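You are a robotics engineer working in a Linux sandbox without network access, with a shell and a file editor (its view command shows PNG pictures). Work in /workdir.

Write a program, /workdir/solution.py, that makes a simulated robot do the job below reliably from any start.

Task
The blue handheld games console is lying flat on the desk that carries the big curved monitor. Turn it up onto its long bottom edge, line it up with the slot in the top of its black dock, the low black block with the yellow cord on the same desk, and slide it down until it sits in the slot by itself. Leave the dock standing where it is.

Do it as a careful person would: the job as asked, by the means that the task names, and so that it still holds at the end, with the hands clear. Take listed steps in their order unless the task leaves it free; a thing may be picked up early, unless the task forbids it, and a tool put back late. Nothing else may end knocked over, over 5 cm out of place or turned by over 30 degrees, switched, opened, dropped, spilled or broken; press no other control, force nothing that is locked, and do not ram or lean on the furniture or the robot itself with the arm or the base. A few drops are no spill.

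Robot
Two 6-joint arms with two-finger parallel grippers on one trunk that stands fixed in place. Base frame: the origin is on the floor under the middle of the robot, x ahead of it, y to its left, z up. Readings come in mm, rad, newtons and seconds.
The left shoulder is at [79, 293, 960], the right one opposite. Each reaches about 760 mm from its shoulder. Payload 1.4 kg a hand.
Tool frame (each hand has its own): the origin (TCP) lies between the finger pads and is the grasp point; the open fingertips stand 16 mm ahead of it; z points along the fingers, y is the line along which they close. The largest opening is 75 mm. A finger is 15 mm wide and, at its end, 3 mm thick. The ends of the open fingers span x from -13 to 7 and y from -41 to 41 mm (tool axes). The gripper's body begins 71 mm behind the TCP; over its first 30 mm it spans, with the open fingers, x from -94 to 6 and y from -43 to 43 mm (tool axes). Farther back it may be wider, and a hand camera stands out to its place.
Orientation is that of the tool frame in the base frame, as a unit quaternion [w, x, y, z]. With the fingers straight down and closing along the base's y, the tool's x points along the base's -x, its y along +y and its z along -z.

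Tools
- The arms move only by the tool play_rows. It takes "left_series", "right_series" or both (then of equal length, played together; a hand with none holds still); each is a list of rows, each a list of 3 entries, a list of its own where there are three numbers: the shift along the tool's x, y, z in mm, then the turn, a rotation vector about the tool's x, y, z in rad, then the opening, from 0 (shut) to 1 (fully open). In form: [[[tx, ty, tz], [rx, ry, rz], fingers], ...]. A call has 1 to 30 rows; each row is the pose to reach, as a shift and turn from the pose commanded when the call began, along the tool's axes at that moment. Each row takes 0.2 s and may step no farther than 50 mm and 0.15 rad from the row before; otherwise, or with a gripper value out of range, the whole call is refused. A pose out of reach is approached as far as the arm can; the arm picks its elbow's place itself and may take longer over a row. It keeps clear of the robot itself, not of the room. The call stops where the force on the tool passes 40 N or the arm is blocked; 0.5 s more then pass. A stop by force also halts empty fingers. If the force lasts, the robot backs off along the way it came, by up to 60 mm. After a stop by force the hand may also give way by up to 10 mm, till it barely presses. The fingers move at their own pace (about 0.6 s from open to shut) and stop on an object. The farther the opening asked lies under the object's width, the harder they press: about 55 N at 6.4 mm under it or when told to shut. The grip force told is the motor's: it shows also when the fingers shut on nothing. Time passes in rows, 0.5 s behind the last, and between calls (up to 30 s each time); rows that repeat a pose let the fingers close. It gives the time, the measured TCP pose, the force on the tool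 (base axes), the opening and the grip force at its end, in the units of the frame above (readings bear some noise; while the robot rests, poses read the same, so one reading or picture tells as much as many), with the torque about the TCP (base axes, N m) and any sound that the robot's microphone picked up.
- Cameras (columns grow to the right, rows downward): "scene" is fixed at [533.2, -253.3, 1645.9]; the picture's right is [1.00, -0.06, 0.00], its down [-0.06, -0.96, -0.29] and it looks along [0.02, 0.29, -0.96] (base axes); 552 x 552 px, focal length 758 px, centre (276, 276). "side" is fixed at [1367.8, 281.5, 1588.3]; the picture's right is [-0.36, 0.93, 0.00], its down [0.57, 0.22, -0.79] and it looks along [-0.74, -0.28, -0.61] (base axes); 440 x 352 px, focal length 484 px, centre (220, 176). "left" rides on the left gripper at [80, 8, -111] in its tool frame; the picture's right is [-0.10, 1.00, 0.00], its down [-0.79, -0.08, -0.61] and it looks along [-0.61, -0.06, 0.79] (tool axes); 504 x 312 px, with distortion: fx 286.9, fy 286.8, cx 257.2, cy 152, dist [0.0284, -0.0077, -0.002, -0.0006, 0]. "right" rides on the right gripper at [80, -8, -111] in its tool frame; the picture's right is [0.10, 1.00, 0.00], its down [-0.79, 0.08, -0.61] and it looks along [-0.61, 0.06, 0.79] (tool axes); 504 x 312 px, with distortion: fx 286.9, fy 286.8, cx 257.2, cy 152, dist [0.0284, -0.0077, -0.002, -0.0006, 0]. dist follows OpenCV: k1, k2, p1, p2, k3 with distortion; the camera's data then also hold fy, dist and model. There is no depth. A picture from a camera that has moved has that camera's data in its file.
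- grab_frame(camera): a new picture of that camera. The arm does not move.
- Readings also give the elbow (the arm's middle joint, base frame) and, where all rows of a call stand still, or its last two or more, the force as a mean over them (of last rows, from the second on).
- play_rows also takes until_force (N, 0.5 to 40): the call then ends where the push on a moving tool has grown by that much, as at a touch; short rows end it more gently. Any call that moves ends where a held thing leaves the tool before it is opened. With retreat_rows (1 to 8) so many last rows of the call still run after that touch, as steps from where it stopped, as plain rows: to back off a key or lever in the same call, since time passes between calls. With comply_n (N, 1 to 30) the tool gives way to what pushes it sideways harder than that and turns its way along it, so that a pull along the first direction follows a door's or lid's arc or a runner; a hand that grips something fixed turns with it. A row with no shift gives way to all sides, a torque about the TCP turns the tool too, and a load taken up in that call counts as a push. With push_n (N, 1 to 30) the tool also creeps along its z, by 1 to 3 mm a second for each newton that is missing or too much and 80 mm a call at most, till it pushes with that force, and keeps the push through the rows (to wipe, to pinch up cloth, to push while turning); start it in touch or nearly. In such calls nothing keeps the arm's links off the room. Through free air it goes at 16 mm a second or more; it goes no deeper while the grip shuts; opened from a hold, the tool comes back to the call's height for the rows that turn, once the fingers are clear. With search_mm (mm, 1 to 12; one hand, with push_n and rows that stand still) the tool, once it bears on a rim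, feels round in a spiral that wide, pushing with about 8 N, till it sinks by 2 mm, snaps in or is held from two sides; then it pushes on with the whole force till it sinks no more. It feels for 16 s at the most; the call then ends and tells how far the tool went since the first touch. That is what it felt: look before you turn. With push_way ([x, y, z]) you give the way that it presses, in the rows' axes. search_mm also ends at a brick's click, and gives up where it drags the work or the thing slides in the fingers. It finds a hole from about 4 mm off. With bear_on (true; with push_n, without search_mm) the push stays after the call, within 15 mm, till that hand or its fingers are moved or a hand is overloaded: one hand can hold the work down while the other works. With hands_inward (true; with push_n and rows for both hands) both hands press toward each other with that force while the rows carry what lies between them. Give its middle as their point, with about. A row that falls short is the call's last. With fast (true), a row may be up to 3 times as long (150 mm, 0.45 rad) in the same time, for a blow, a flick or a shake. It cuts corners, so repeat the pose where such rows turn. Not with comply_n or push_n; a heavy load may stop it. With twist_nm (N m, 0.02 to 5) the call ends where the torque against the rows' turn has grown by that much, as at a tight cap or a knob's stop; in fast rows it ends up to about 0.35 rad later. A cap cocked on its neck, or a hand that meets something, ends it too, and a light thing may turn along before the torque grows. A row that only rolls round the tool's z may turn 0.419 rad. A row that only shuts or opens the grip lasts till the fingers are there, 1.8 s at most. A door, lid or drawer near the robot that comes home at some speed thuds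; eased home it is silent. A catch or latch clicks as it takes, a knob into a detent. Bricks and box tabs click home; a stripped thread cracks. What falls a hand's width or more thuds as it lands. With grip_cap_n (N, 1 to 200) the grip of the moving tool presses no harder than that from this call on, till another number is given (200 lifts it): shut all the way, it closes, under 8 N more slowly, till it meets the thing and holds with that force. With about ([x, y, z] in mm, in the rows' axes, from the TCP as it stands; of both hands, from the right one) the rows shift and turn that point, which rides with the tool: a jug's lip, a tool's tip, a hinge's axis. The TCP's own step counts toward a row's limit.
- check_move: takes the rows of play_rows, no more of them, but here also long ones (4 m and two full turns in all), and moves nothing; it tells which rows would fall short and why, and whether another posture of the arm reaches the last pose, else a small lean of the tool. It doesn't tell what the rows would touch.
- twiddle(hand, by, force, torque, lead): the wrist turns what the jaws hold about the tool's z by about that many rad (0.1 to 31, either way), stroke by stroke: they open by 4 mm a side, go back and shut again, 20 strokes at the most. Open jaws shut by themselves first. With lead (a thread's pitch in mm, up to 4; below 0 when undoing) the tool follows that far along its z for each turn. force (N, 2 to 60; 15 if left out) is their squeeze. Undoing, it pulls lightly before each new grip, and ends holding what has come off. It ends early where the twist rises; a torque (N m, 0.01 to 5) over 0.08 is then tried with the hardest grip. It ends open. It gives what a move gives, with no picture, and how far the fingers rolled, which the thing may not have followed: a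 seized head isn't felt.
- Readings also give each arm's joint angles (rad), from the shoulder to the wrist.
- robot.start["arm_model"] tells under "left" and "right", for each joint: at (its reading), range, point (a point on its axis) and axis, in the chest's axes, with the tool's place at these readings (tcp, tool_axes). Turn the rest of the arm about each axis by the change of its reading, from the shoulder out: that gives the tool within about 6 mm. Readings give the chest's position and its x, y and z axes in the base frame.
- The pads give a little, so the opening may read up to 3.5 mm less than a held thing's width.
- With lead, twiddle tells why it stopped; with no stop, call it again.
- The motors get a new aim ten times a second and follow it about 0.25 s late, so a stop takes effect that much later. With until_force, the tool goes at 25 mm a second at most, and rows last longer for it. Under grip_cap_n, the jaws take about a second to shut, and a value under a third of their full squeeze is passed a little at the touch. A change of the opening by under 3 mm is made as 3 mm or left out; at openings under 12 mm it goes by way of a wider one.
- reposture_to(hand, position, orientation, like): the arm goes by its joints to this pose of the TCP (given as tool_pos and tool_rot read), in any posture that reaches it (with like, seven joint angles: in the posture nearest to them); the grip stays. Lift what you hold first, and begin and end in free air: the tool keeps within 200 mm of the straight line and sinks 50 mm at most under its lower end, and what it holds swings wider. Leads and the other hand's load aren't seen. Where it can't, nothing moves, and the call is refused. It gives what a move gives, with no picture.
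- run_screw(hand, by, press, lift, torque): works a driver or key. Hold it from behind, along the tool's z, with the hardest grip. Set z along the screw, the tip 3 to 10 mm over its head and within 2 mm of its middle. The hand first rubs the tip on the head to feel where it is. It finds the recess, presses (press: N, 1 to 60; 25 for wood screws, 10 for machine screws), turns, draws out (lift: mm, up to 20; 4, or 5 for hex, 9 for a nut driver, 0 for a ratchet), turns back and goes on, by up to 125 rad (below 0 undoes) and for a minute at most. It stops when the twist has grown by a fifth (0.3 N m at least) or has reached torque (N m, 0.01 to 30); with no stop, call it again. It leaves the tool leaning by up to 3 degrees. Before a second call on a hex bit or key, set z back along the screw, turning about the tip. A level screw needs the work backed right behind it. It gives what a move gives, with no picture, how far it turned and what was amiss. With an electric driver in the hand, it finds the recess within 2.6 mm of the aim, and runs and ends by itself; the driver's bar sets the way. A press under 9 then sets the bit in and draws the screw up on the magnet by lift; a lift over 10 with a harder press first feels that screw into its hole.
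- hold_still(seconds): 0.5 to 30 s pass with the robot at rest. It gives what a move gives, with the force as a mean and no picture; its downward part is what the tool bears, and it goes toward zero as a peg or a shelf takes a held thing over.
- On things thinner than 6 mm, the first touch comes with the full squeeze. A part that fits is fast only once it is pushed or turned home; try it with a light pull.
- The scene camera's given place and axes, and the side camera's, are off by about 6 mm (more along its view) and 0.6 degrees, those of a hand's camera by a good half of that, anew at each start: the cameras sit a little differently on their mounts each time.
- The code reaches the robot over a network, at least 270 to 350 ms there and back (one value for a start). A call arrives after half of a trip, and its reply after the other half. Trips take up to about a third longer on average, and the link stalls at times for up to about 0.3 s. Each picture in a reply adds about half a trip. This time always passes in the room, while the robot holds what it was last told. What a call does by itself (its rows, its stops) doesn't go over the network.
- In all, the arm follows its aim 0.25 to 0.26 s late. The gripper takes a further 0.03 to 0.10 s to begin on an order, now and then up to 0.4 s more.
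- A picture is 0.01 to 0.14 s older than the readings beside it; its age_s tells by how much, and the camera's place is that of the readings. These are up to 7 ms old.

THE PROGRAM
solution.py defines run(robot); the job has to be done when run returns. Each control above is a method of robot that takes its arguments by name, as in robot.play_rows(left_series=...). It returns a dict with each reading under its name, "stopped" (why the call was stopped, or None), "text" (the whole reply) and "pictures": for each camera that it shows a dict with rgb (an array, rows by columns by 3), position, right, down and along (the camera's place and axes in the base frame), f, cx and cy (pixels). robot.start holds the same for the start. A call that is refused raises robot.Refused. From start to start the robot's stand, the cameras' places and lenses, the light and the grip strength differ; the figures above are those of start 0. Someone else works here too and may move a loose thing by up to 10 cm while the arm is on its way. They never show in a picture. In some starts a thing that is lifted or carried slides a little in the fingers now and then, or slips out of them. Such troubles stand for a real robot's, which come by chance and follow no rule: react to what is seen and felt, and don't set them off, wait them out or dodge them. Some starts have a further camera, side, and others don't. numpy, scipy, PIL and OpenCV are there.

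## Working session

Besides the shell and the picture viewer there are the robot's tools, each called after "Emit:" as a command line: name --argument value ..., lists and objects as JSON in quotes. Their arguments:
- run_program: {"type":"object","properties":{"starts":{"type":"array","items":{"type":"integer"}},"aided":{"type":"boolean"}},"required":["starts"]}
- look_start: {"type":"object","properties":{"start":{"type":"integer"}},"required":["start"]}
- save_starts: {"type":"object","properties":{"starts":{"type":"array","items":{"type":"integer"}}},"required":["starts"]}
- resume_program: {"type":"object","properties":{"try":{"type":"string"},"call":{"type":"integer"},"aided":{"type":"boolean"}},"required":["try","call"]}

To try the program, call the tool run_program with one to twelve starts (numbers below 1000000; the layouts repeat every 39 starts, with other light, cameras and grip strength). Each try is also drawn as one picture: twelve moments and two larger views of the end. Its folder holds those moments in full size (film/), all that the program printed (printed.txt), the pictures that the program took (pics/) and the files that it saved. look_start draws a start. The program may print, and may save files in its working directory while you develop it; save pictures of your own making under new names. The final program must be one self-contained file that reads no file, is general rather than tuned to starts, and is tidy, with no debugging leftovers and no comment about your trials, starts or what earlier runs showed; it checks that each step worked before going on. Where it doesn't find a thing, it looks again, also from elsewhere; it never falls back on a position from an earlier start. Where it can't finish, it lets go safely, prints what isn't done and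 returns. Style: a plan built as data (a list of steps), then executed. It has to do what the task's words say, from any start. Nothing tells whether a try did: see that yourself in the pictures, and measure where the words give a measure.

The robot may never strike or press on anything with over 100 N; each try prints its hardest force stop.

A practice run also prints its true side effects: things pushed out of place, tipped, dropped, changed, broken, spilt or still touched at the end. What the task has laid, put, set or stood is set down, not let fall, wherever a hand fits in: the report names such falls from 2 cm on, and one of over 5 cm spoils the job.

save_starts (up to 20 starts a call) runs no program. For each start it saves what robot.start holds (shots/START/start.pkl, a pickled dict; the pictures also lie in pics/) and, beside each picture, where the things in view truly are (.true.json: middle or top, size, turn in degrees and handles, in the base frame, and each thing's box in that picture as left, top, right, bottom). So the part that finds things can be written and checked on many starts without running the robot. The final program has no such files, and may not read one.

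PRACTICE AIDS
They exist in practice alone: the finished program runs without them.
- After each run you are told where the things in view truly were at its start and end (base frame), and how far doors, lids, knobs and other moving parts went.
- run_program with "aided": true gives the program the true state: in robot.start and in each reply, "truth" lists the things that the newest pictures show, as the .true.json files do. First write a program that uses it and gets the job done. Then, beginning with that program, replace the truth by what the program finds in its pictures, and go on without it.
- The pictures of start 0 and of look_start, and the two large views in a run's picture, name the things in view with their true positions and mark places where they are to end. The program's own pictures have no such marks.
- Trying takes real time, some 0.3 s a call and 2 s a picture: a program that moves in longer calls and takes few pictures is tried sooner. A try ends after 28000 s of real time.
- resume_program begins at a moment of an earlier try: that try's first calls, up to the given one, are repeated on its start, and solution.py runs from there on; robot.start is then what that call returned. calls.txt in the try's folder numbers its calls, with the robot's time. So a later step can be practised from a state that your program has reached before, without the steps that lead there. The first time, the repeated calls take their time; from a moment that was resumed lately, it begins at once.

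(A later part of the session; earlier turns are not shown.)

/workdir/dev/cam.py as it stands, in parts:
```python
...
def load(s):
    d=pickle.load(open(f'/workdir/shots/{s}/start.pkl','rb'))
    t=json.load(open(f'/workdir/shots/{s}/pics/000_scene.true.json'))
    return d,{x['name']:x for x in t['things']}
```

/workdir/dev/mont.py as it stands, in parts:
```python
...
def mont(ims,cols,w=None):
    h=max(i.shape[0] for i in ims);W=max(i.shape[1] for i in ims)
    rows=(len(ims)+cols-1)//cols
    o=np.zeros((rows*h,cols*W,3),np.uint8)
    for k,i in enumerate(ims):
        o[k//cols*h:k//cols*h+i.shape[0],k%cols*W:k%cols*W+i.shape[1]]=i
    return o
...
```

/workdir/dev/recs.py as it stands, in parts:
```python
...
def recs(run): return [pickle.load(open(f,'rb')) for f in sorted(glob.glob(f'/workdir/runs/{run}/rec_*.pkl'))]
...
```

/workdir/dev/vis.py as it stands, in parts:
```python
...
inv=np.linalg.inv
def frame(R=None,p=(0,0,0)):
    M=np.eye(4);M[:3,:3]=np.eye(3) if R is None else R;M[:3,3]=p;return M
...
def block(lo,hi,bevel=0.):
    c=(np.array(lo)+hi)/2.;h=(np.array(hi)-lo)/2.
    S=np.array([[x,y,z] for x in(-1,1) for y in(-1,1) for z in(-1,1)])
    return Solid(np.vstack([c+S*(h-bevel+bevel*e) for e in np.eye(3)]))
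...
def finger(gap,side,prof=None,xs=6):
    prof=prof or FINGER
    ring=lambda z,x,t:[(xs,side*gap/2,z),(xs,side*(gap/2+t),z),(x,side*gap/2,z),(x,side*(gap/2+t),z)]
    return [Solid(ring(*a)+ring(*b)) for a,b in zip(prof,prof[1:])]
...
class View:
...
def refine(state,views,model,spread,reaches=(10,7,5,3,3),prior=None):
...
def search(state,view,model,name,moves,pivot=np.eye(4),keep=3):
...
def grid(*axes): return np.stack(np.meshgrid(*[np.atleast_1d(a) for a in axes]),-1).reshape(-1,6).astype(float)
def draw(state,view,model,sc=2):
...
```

View /workdir/dev/a.jpg

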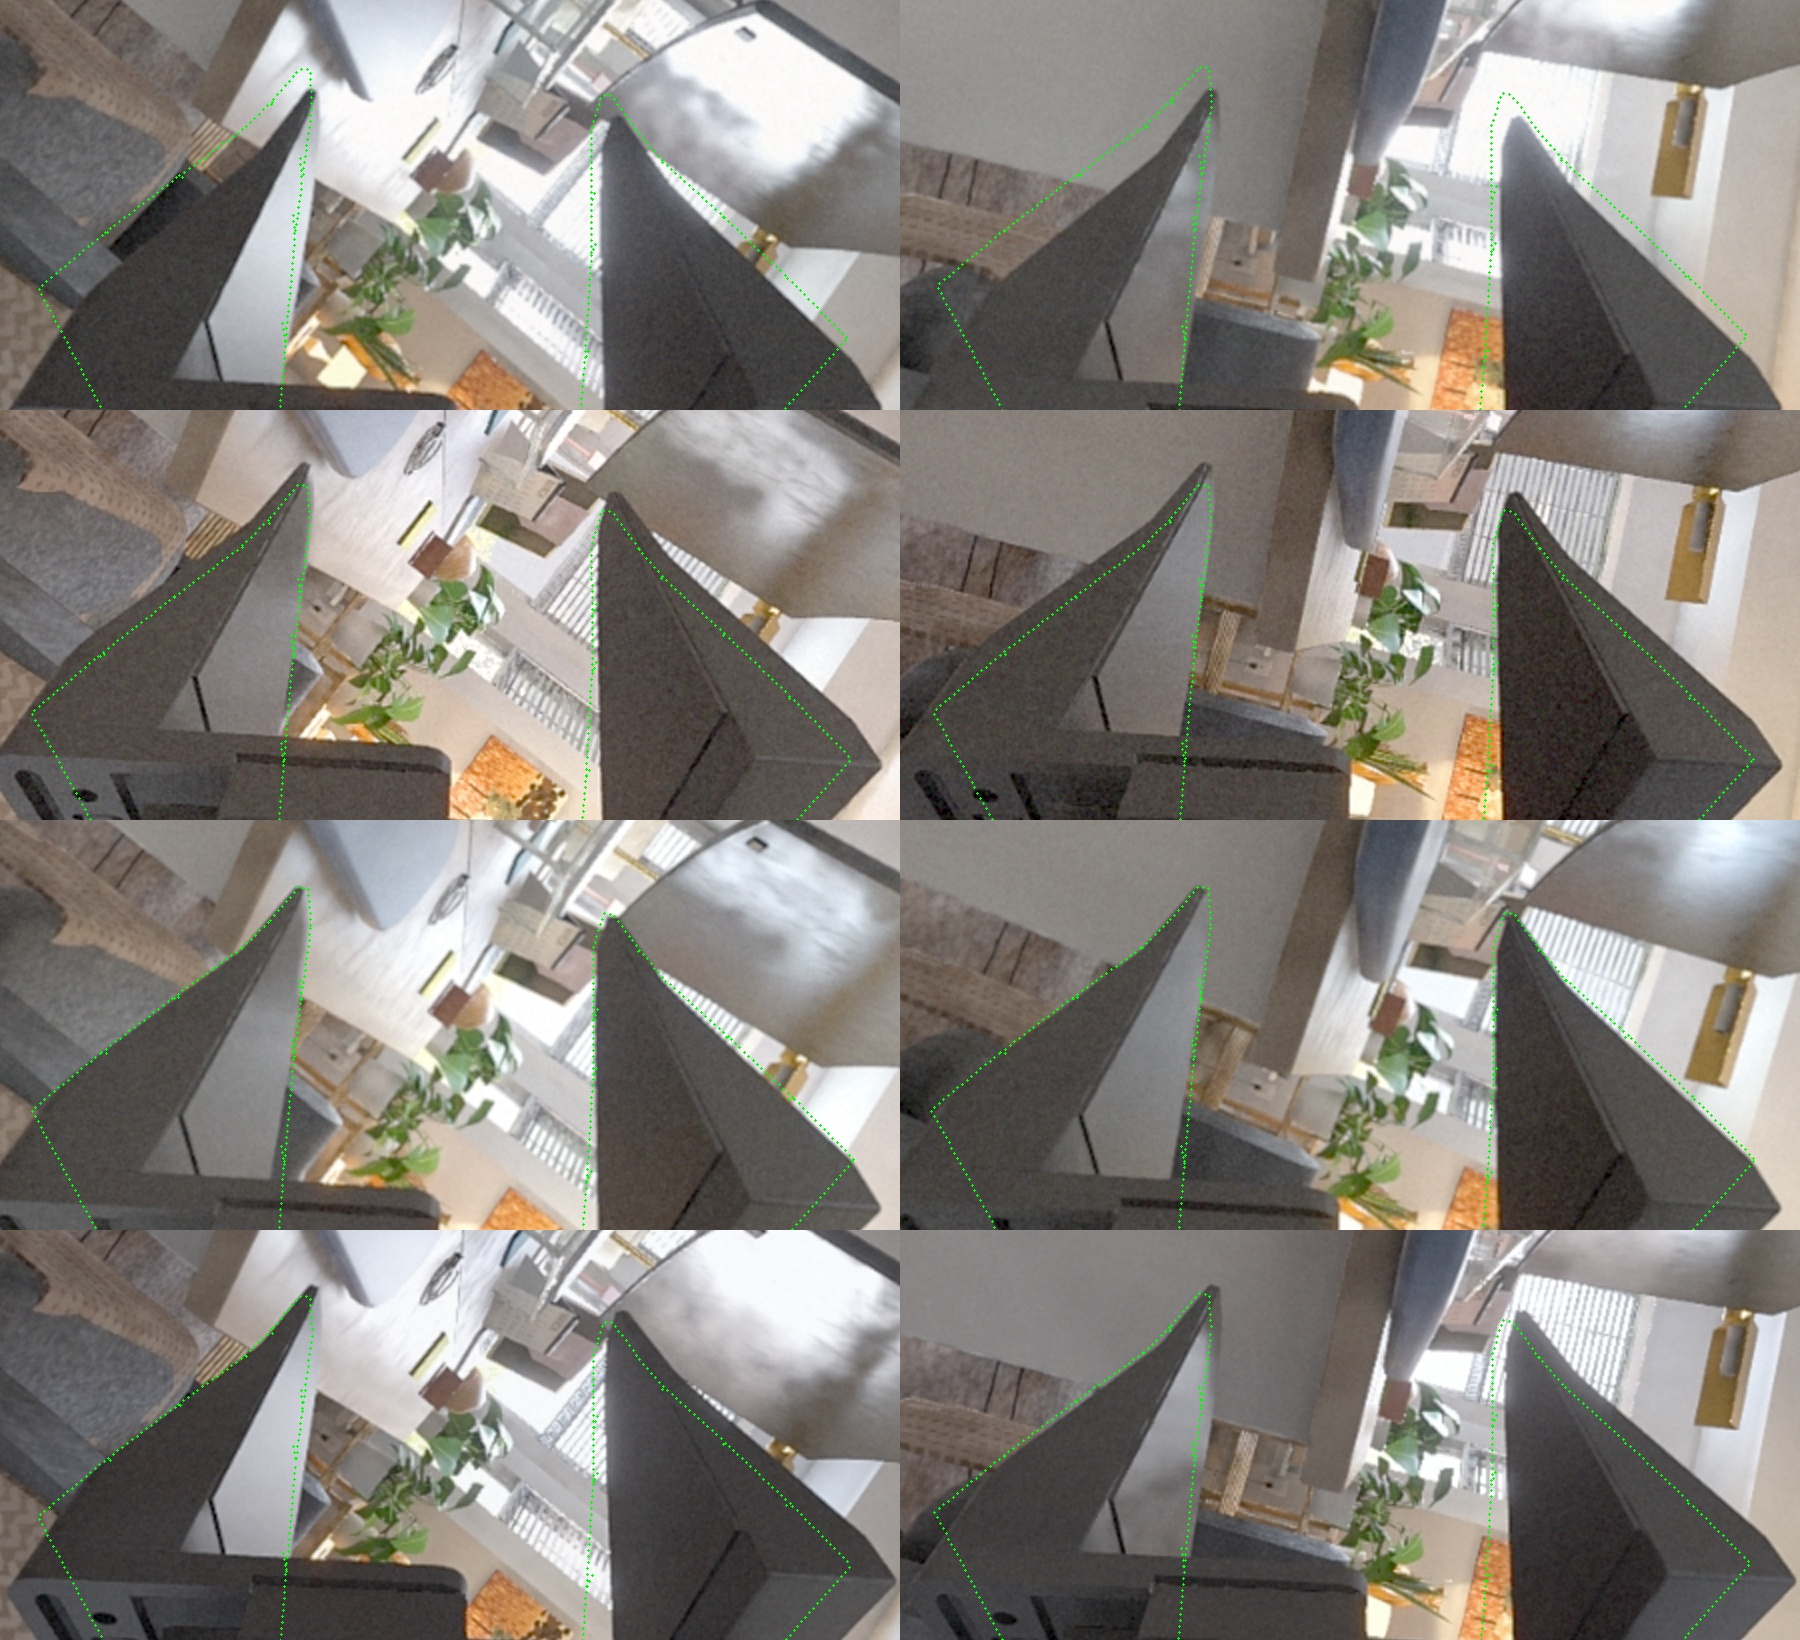

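```bash
cd /workdir/dev; cat > f2.py <<'E'
import sys;sys.path.insert(0,'/workdir/dev')
from vis import *;from recs import *;from cam import load
from scipy.optimize import least_squares
np.set_printoptions(precision=2,suppress=True,linewidth=200)
def toolpose(r,h):
    q=r[h+'_tool_rot'];return frame(Ro.from_quat([*q[1:],q[0]]).as_matrix(),r[h+'_tool_pos'])
V=[]
for s in range(12):
    rs=[r for r in recs(f'007_start{s}') if r['cam']=='right' and r['tag'] in('high','pre')]
    d,_=load(s);pics=[r['pic']['rgb'] for r in rs]+[d['pictures']['right']['rgb']]
    p=dict(d['pictures']['right']);p['rgb']=np.mean(pics,0)
    v=View('right',p,toolpose(d,'right'));v.targets=['f'];V.append(v)
print(np.mean([v.place for v in V],0),np.std([v.place[:3,3] for v in V],0))
NOM=frame(Ro.from_matrix([v.place[:3,:3] for v in V]).mean().as_matrix(),[80,-8,-111])
Z=[16,0,-11,-28,-43,-55]
par=np.array([-5,-17,-26,-46,-66,-92,2.5,5.5,8.5,16,22,26,6.])
def shape(par): 
    prof=[(z,par[i],par[6+i]) for i,z in enumerate(Z)]
    return finger(75.1,1,prof,par[12])+finger(75.1,-1,prof,par[12])
SH=[shape(par)]
body=[block((-94,-75,-90),(8,75,-53))]
def model(st,v): return {'f':(inv(st['m']),SH[0],'dark',0),'b':(inv(st['m']),body,'dark',3)}
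def fitall(sts=None):
    out=[]
    for i,v in enumerate(V):
        s0={'m':NOM}
        if sts is None:
            a=np.arange(-9,9.1,1);c=search(s0,v,model,'m',grid(a,a,np.arange(-9,9.1,3),0,0,0),keep=2)
            out.append(max((refine(x,[v],model,{'m':[4,4,4,.35,.35,.35]},reaches=(5,3,3),prior=s0) for x in c),key=lambda o:o[1]['right','f'][0]))
        else: out.append(refine(sts[i][0],[v],model,{'m':[4,4,4,.35,.35,.35]},reaches=(3,3),prior=s0))
    return out
def off(m):
    D=inv(NOM)@m;return np.r_[D[:3,3],np.degrees(Ro.from_matrix(D[:3,:3]).as_rotvec())]
o=fitall()
if __name__=='__main__':
  cost=lambda o:-np.mean([x[1]['right','f'][0] for x in o])+.002*np.sum(np.mean([off(x[0]['m'])[:3] for x in o],0)**2)
  best=cost(o);print(best)
  for step in (2,1,1,.5,.5):
    for i in range(12):
        for sg in(1,-1):
            p=par.copy();p[i]+=sg*step*(2 if i<6 else 1);SH[0]=shape(p);o2=fitall(o)
            if cost(o2)<best: best=cost(o2);par=p;o=o2;break
    print(best,par,flush=True)
  SH[0]=shape(par);o=fitall()
  for x in o: print(off(x[0]['m']),np.round(x[1]['right','f'],2))
  cv2.imwrite('a.jpg',mont([draw(x[0],v,model)[150:560,60:960] for x,v in zip(o[:8],V)],2))
E
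time python f2.py
```

```text
[[   0.1    -0.79   -0.61   80.33]
 [   1.      0.08    0.06   -7.9 ]
 [  -0.     -0.61    0.79 -110.32]
 [   0.      0.      0.      1.  ]] [0.58 0.71 0.24]
-0.5657947479545514
-0.5756654436287097 [ -5.  -17.  -26.  -46.  -66.  -92.    4.5   5.5   8.5  16.   22.   28.    6. ]
-0.6050925874743065 [ -5.  -17.  -26.  -46.  -66.  -94.    3.5   6.5   8.5  16.   22.   27.    6. ]
-0.6115981419412783 [ -3.  -17.  -24.  -46.  -66.  -94.    3.5   6.5   8.5  16.   22.   27.    6. ]
-0.6146004220132303 [ -3.  -17.  -23.  -46.  -66.  -94.    3.5   6.5   8.5  15.5  22.   27.    6. ]
-0.6146004220132303 [ -3.  -17.  -23.  -46.  -66.  -94.    3.5   6.5   8.5  15.5  22.   27.    6. ]
[ 1.87 -2.29 -0.55  0.02  0.03 -0.01] [  0.12 136.     0.45  -0.03]
[-1.22  2.85 -0.29  0.05 -0.08 -0.16] [  0.7  133.     0.34  -0.05]
[ 0.07 -1.55  2.13  0.04 -0.11 -0.28] [  0.64 139.     0.36   0.06]
[-3.74  2.97 -1.59 -0.   -0.02  0.15] [  0.72 131.     0.3   -0.02]
[-1.79 -1.99  0.52  0.02 -0.03 -0.01] [  0.73 136.     0.27   0.04]
[-1.13 -0.6  -2.28  0.01 -0.03 -0.03] [  0.46 135.     0.27  -0.1 ]
[ 0.33  1.6   0.74 -0.04  0.02 -0.02] [  0.73 135.     0.26  -0.06]
[-0.11 -1.03  1.57 -0.03 -0.05 -0.14] [  0.61 138.     0.2   -0.01]
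[ 1.32 -5.33 -3.68  0.17 -0.05 -0.2 ] [  0.71 136.     0.34   0.07]
[ 0.11 -2.44  1.47  0.01 -0.03 -0.1 ] [  0.71 137.     0.27   0.04]
[-0.8   1.93 -0.64  0.   -0.03  0.  ] [  0.55 131.     0.23   0.02]
[ 0.32  0.66  1.78  0.05 -0.11 -0.31] [  0.72 137.     0.34   0.13]
real	0m13.922s
user	0m14.843s
sys	0m0.225s
```

View /workdir/dev/a.jpg

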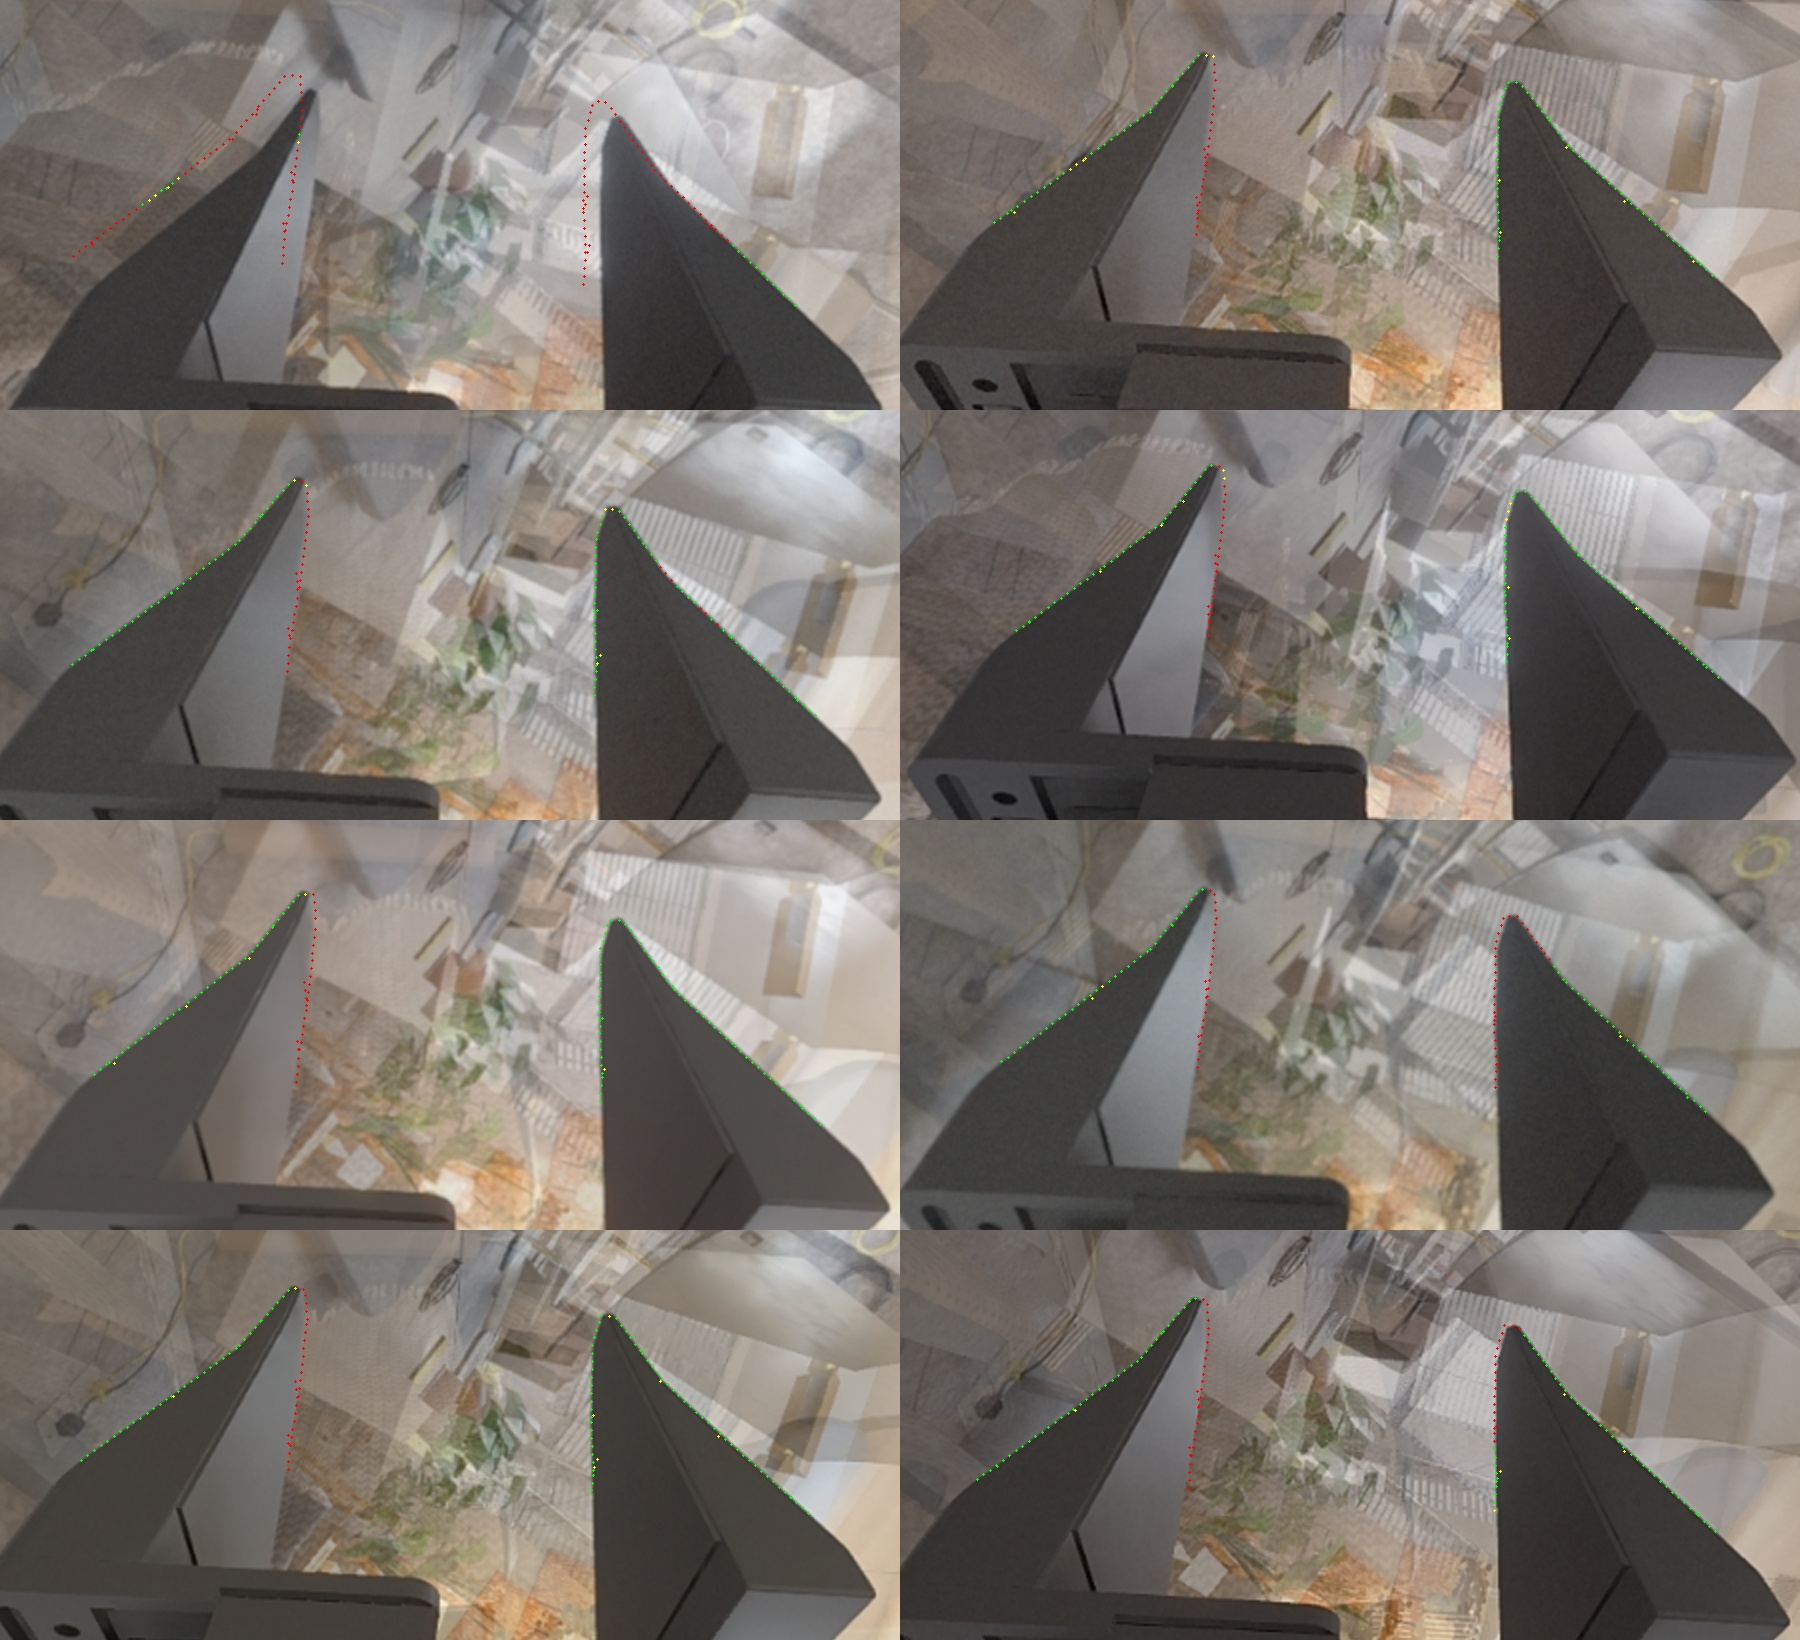

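```bash
cd /workdir/dev; cat > f3.py <<'E'
import sys;sys.path.insert(0,'/workdir/dev')
from vis import *;from recs import *
ims=[]
for s in range(12):
  for r in recs(f'007_start{s}'):
    if r['cam']=='right' and r['tag'] in sys.argv[1].split(','):
        v=View('right',r['pic'],np.eye(4))
        im=(255*(np.clip(v.rgb[:,:,::-1],0,255)/255.)**.55).astype(np.uint8)
        sm=cv2.GaussianBlur(v.rgb,(0,0),1);b=(sm[...,2]-sm[...,0])/(sm[...,2]+sm[...,0]+20)
        m=cv2.applyColorMap(np.clip((b+.1)/.35*255,0,255).astype(np.uint8),cv2.COLORMAP_JET)
        ims.append(np.hstack([im[:230,150:450],m[:230,150:450]]))
cv2.imwrite('a.jpg',mont(ims,3))
E
python f3.py in,near
```

```text
(no output)
```

View /workdir/dev/a.jpg

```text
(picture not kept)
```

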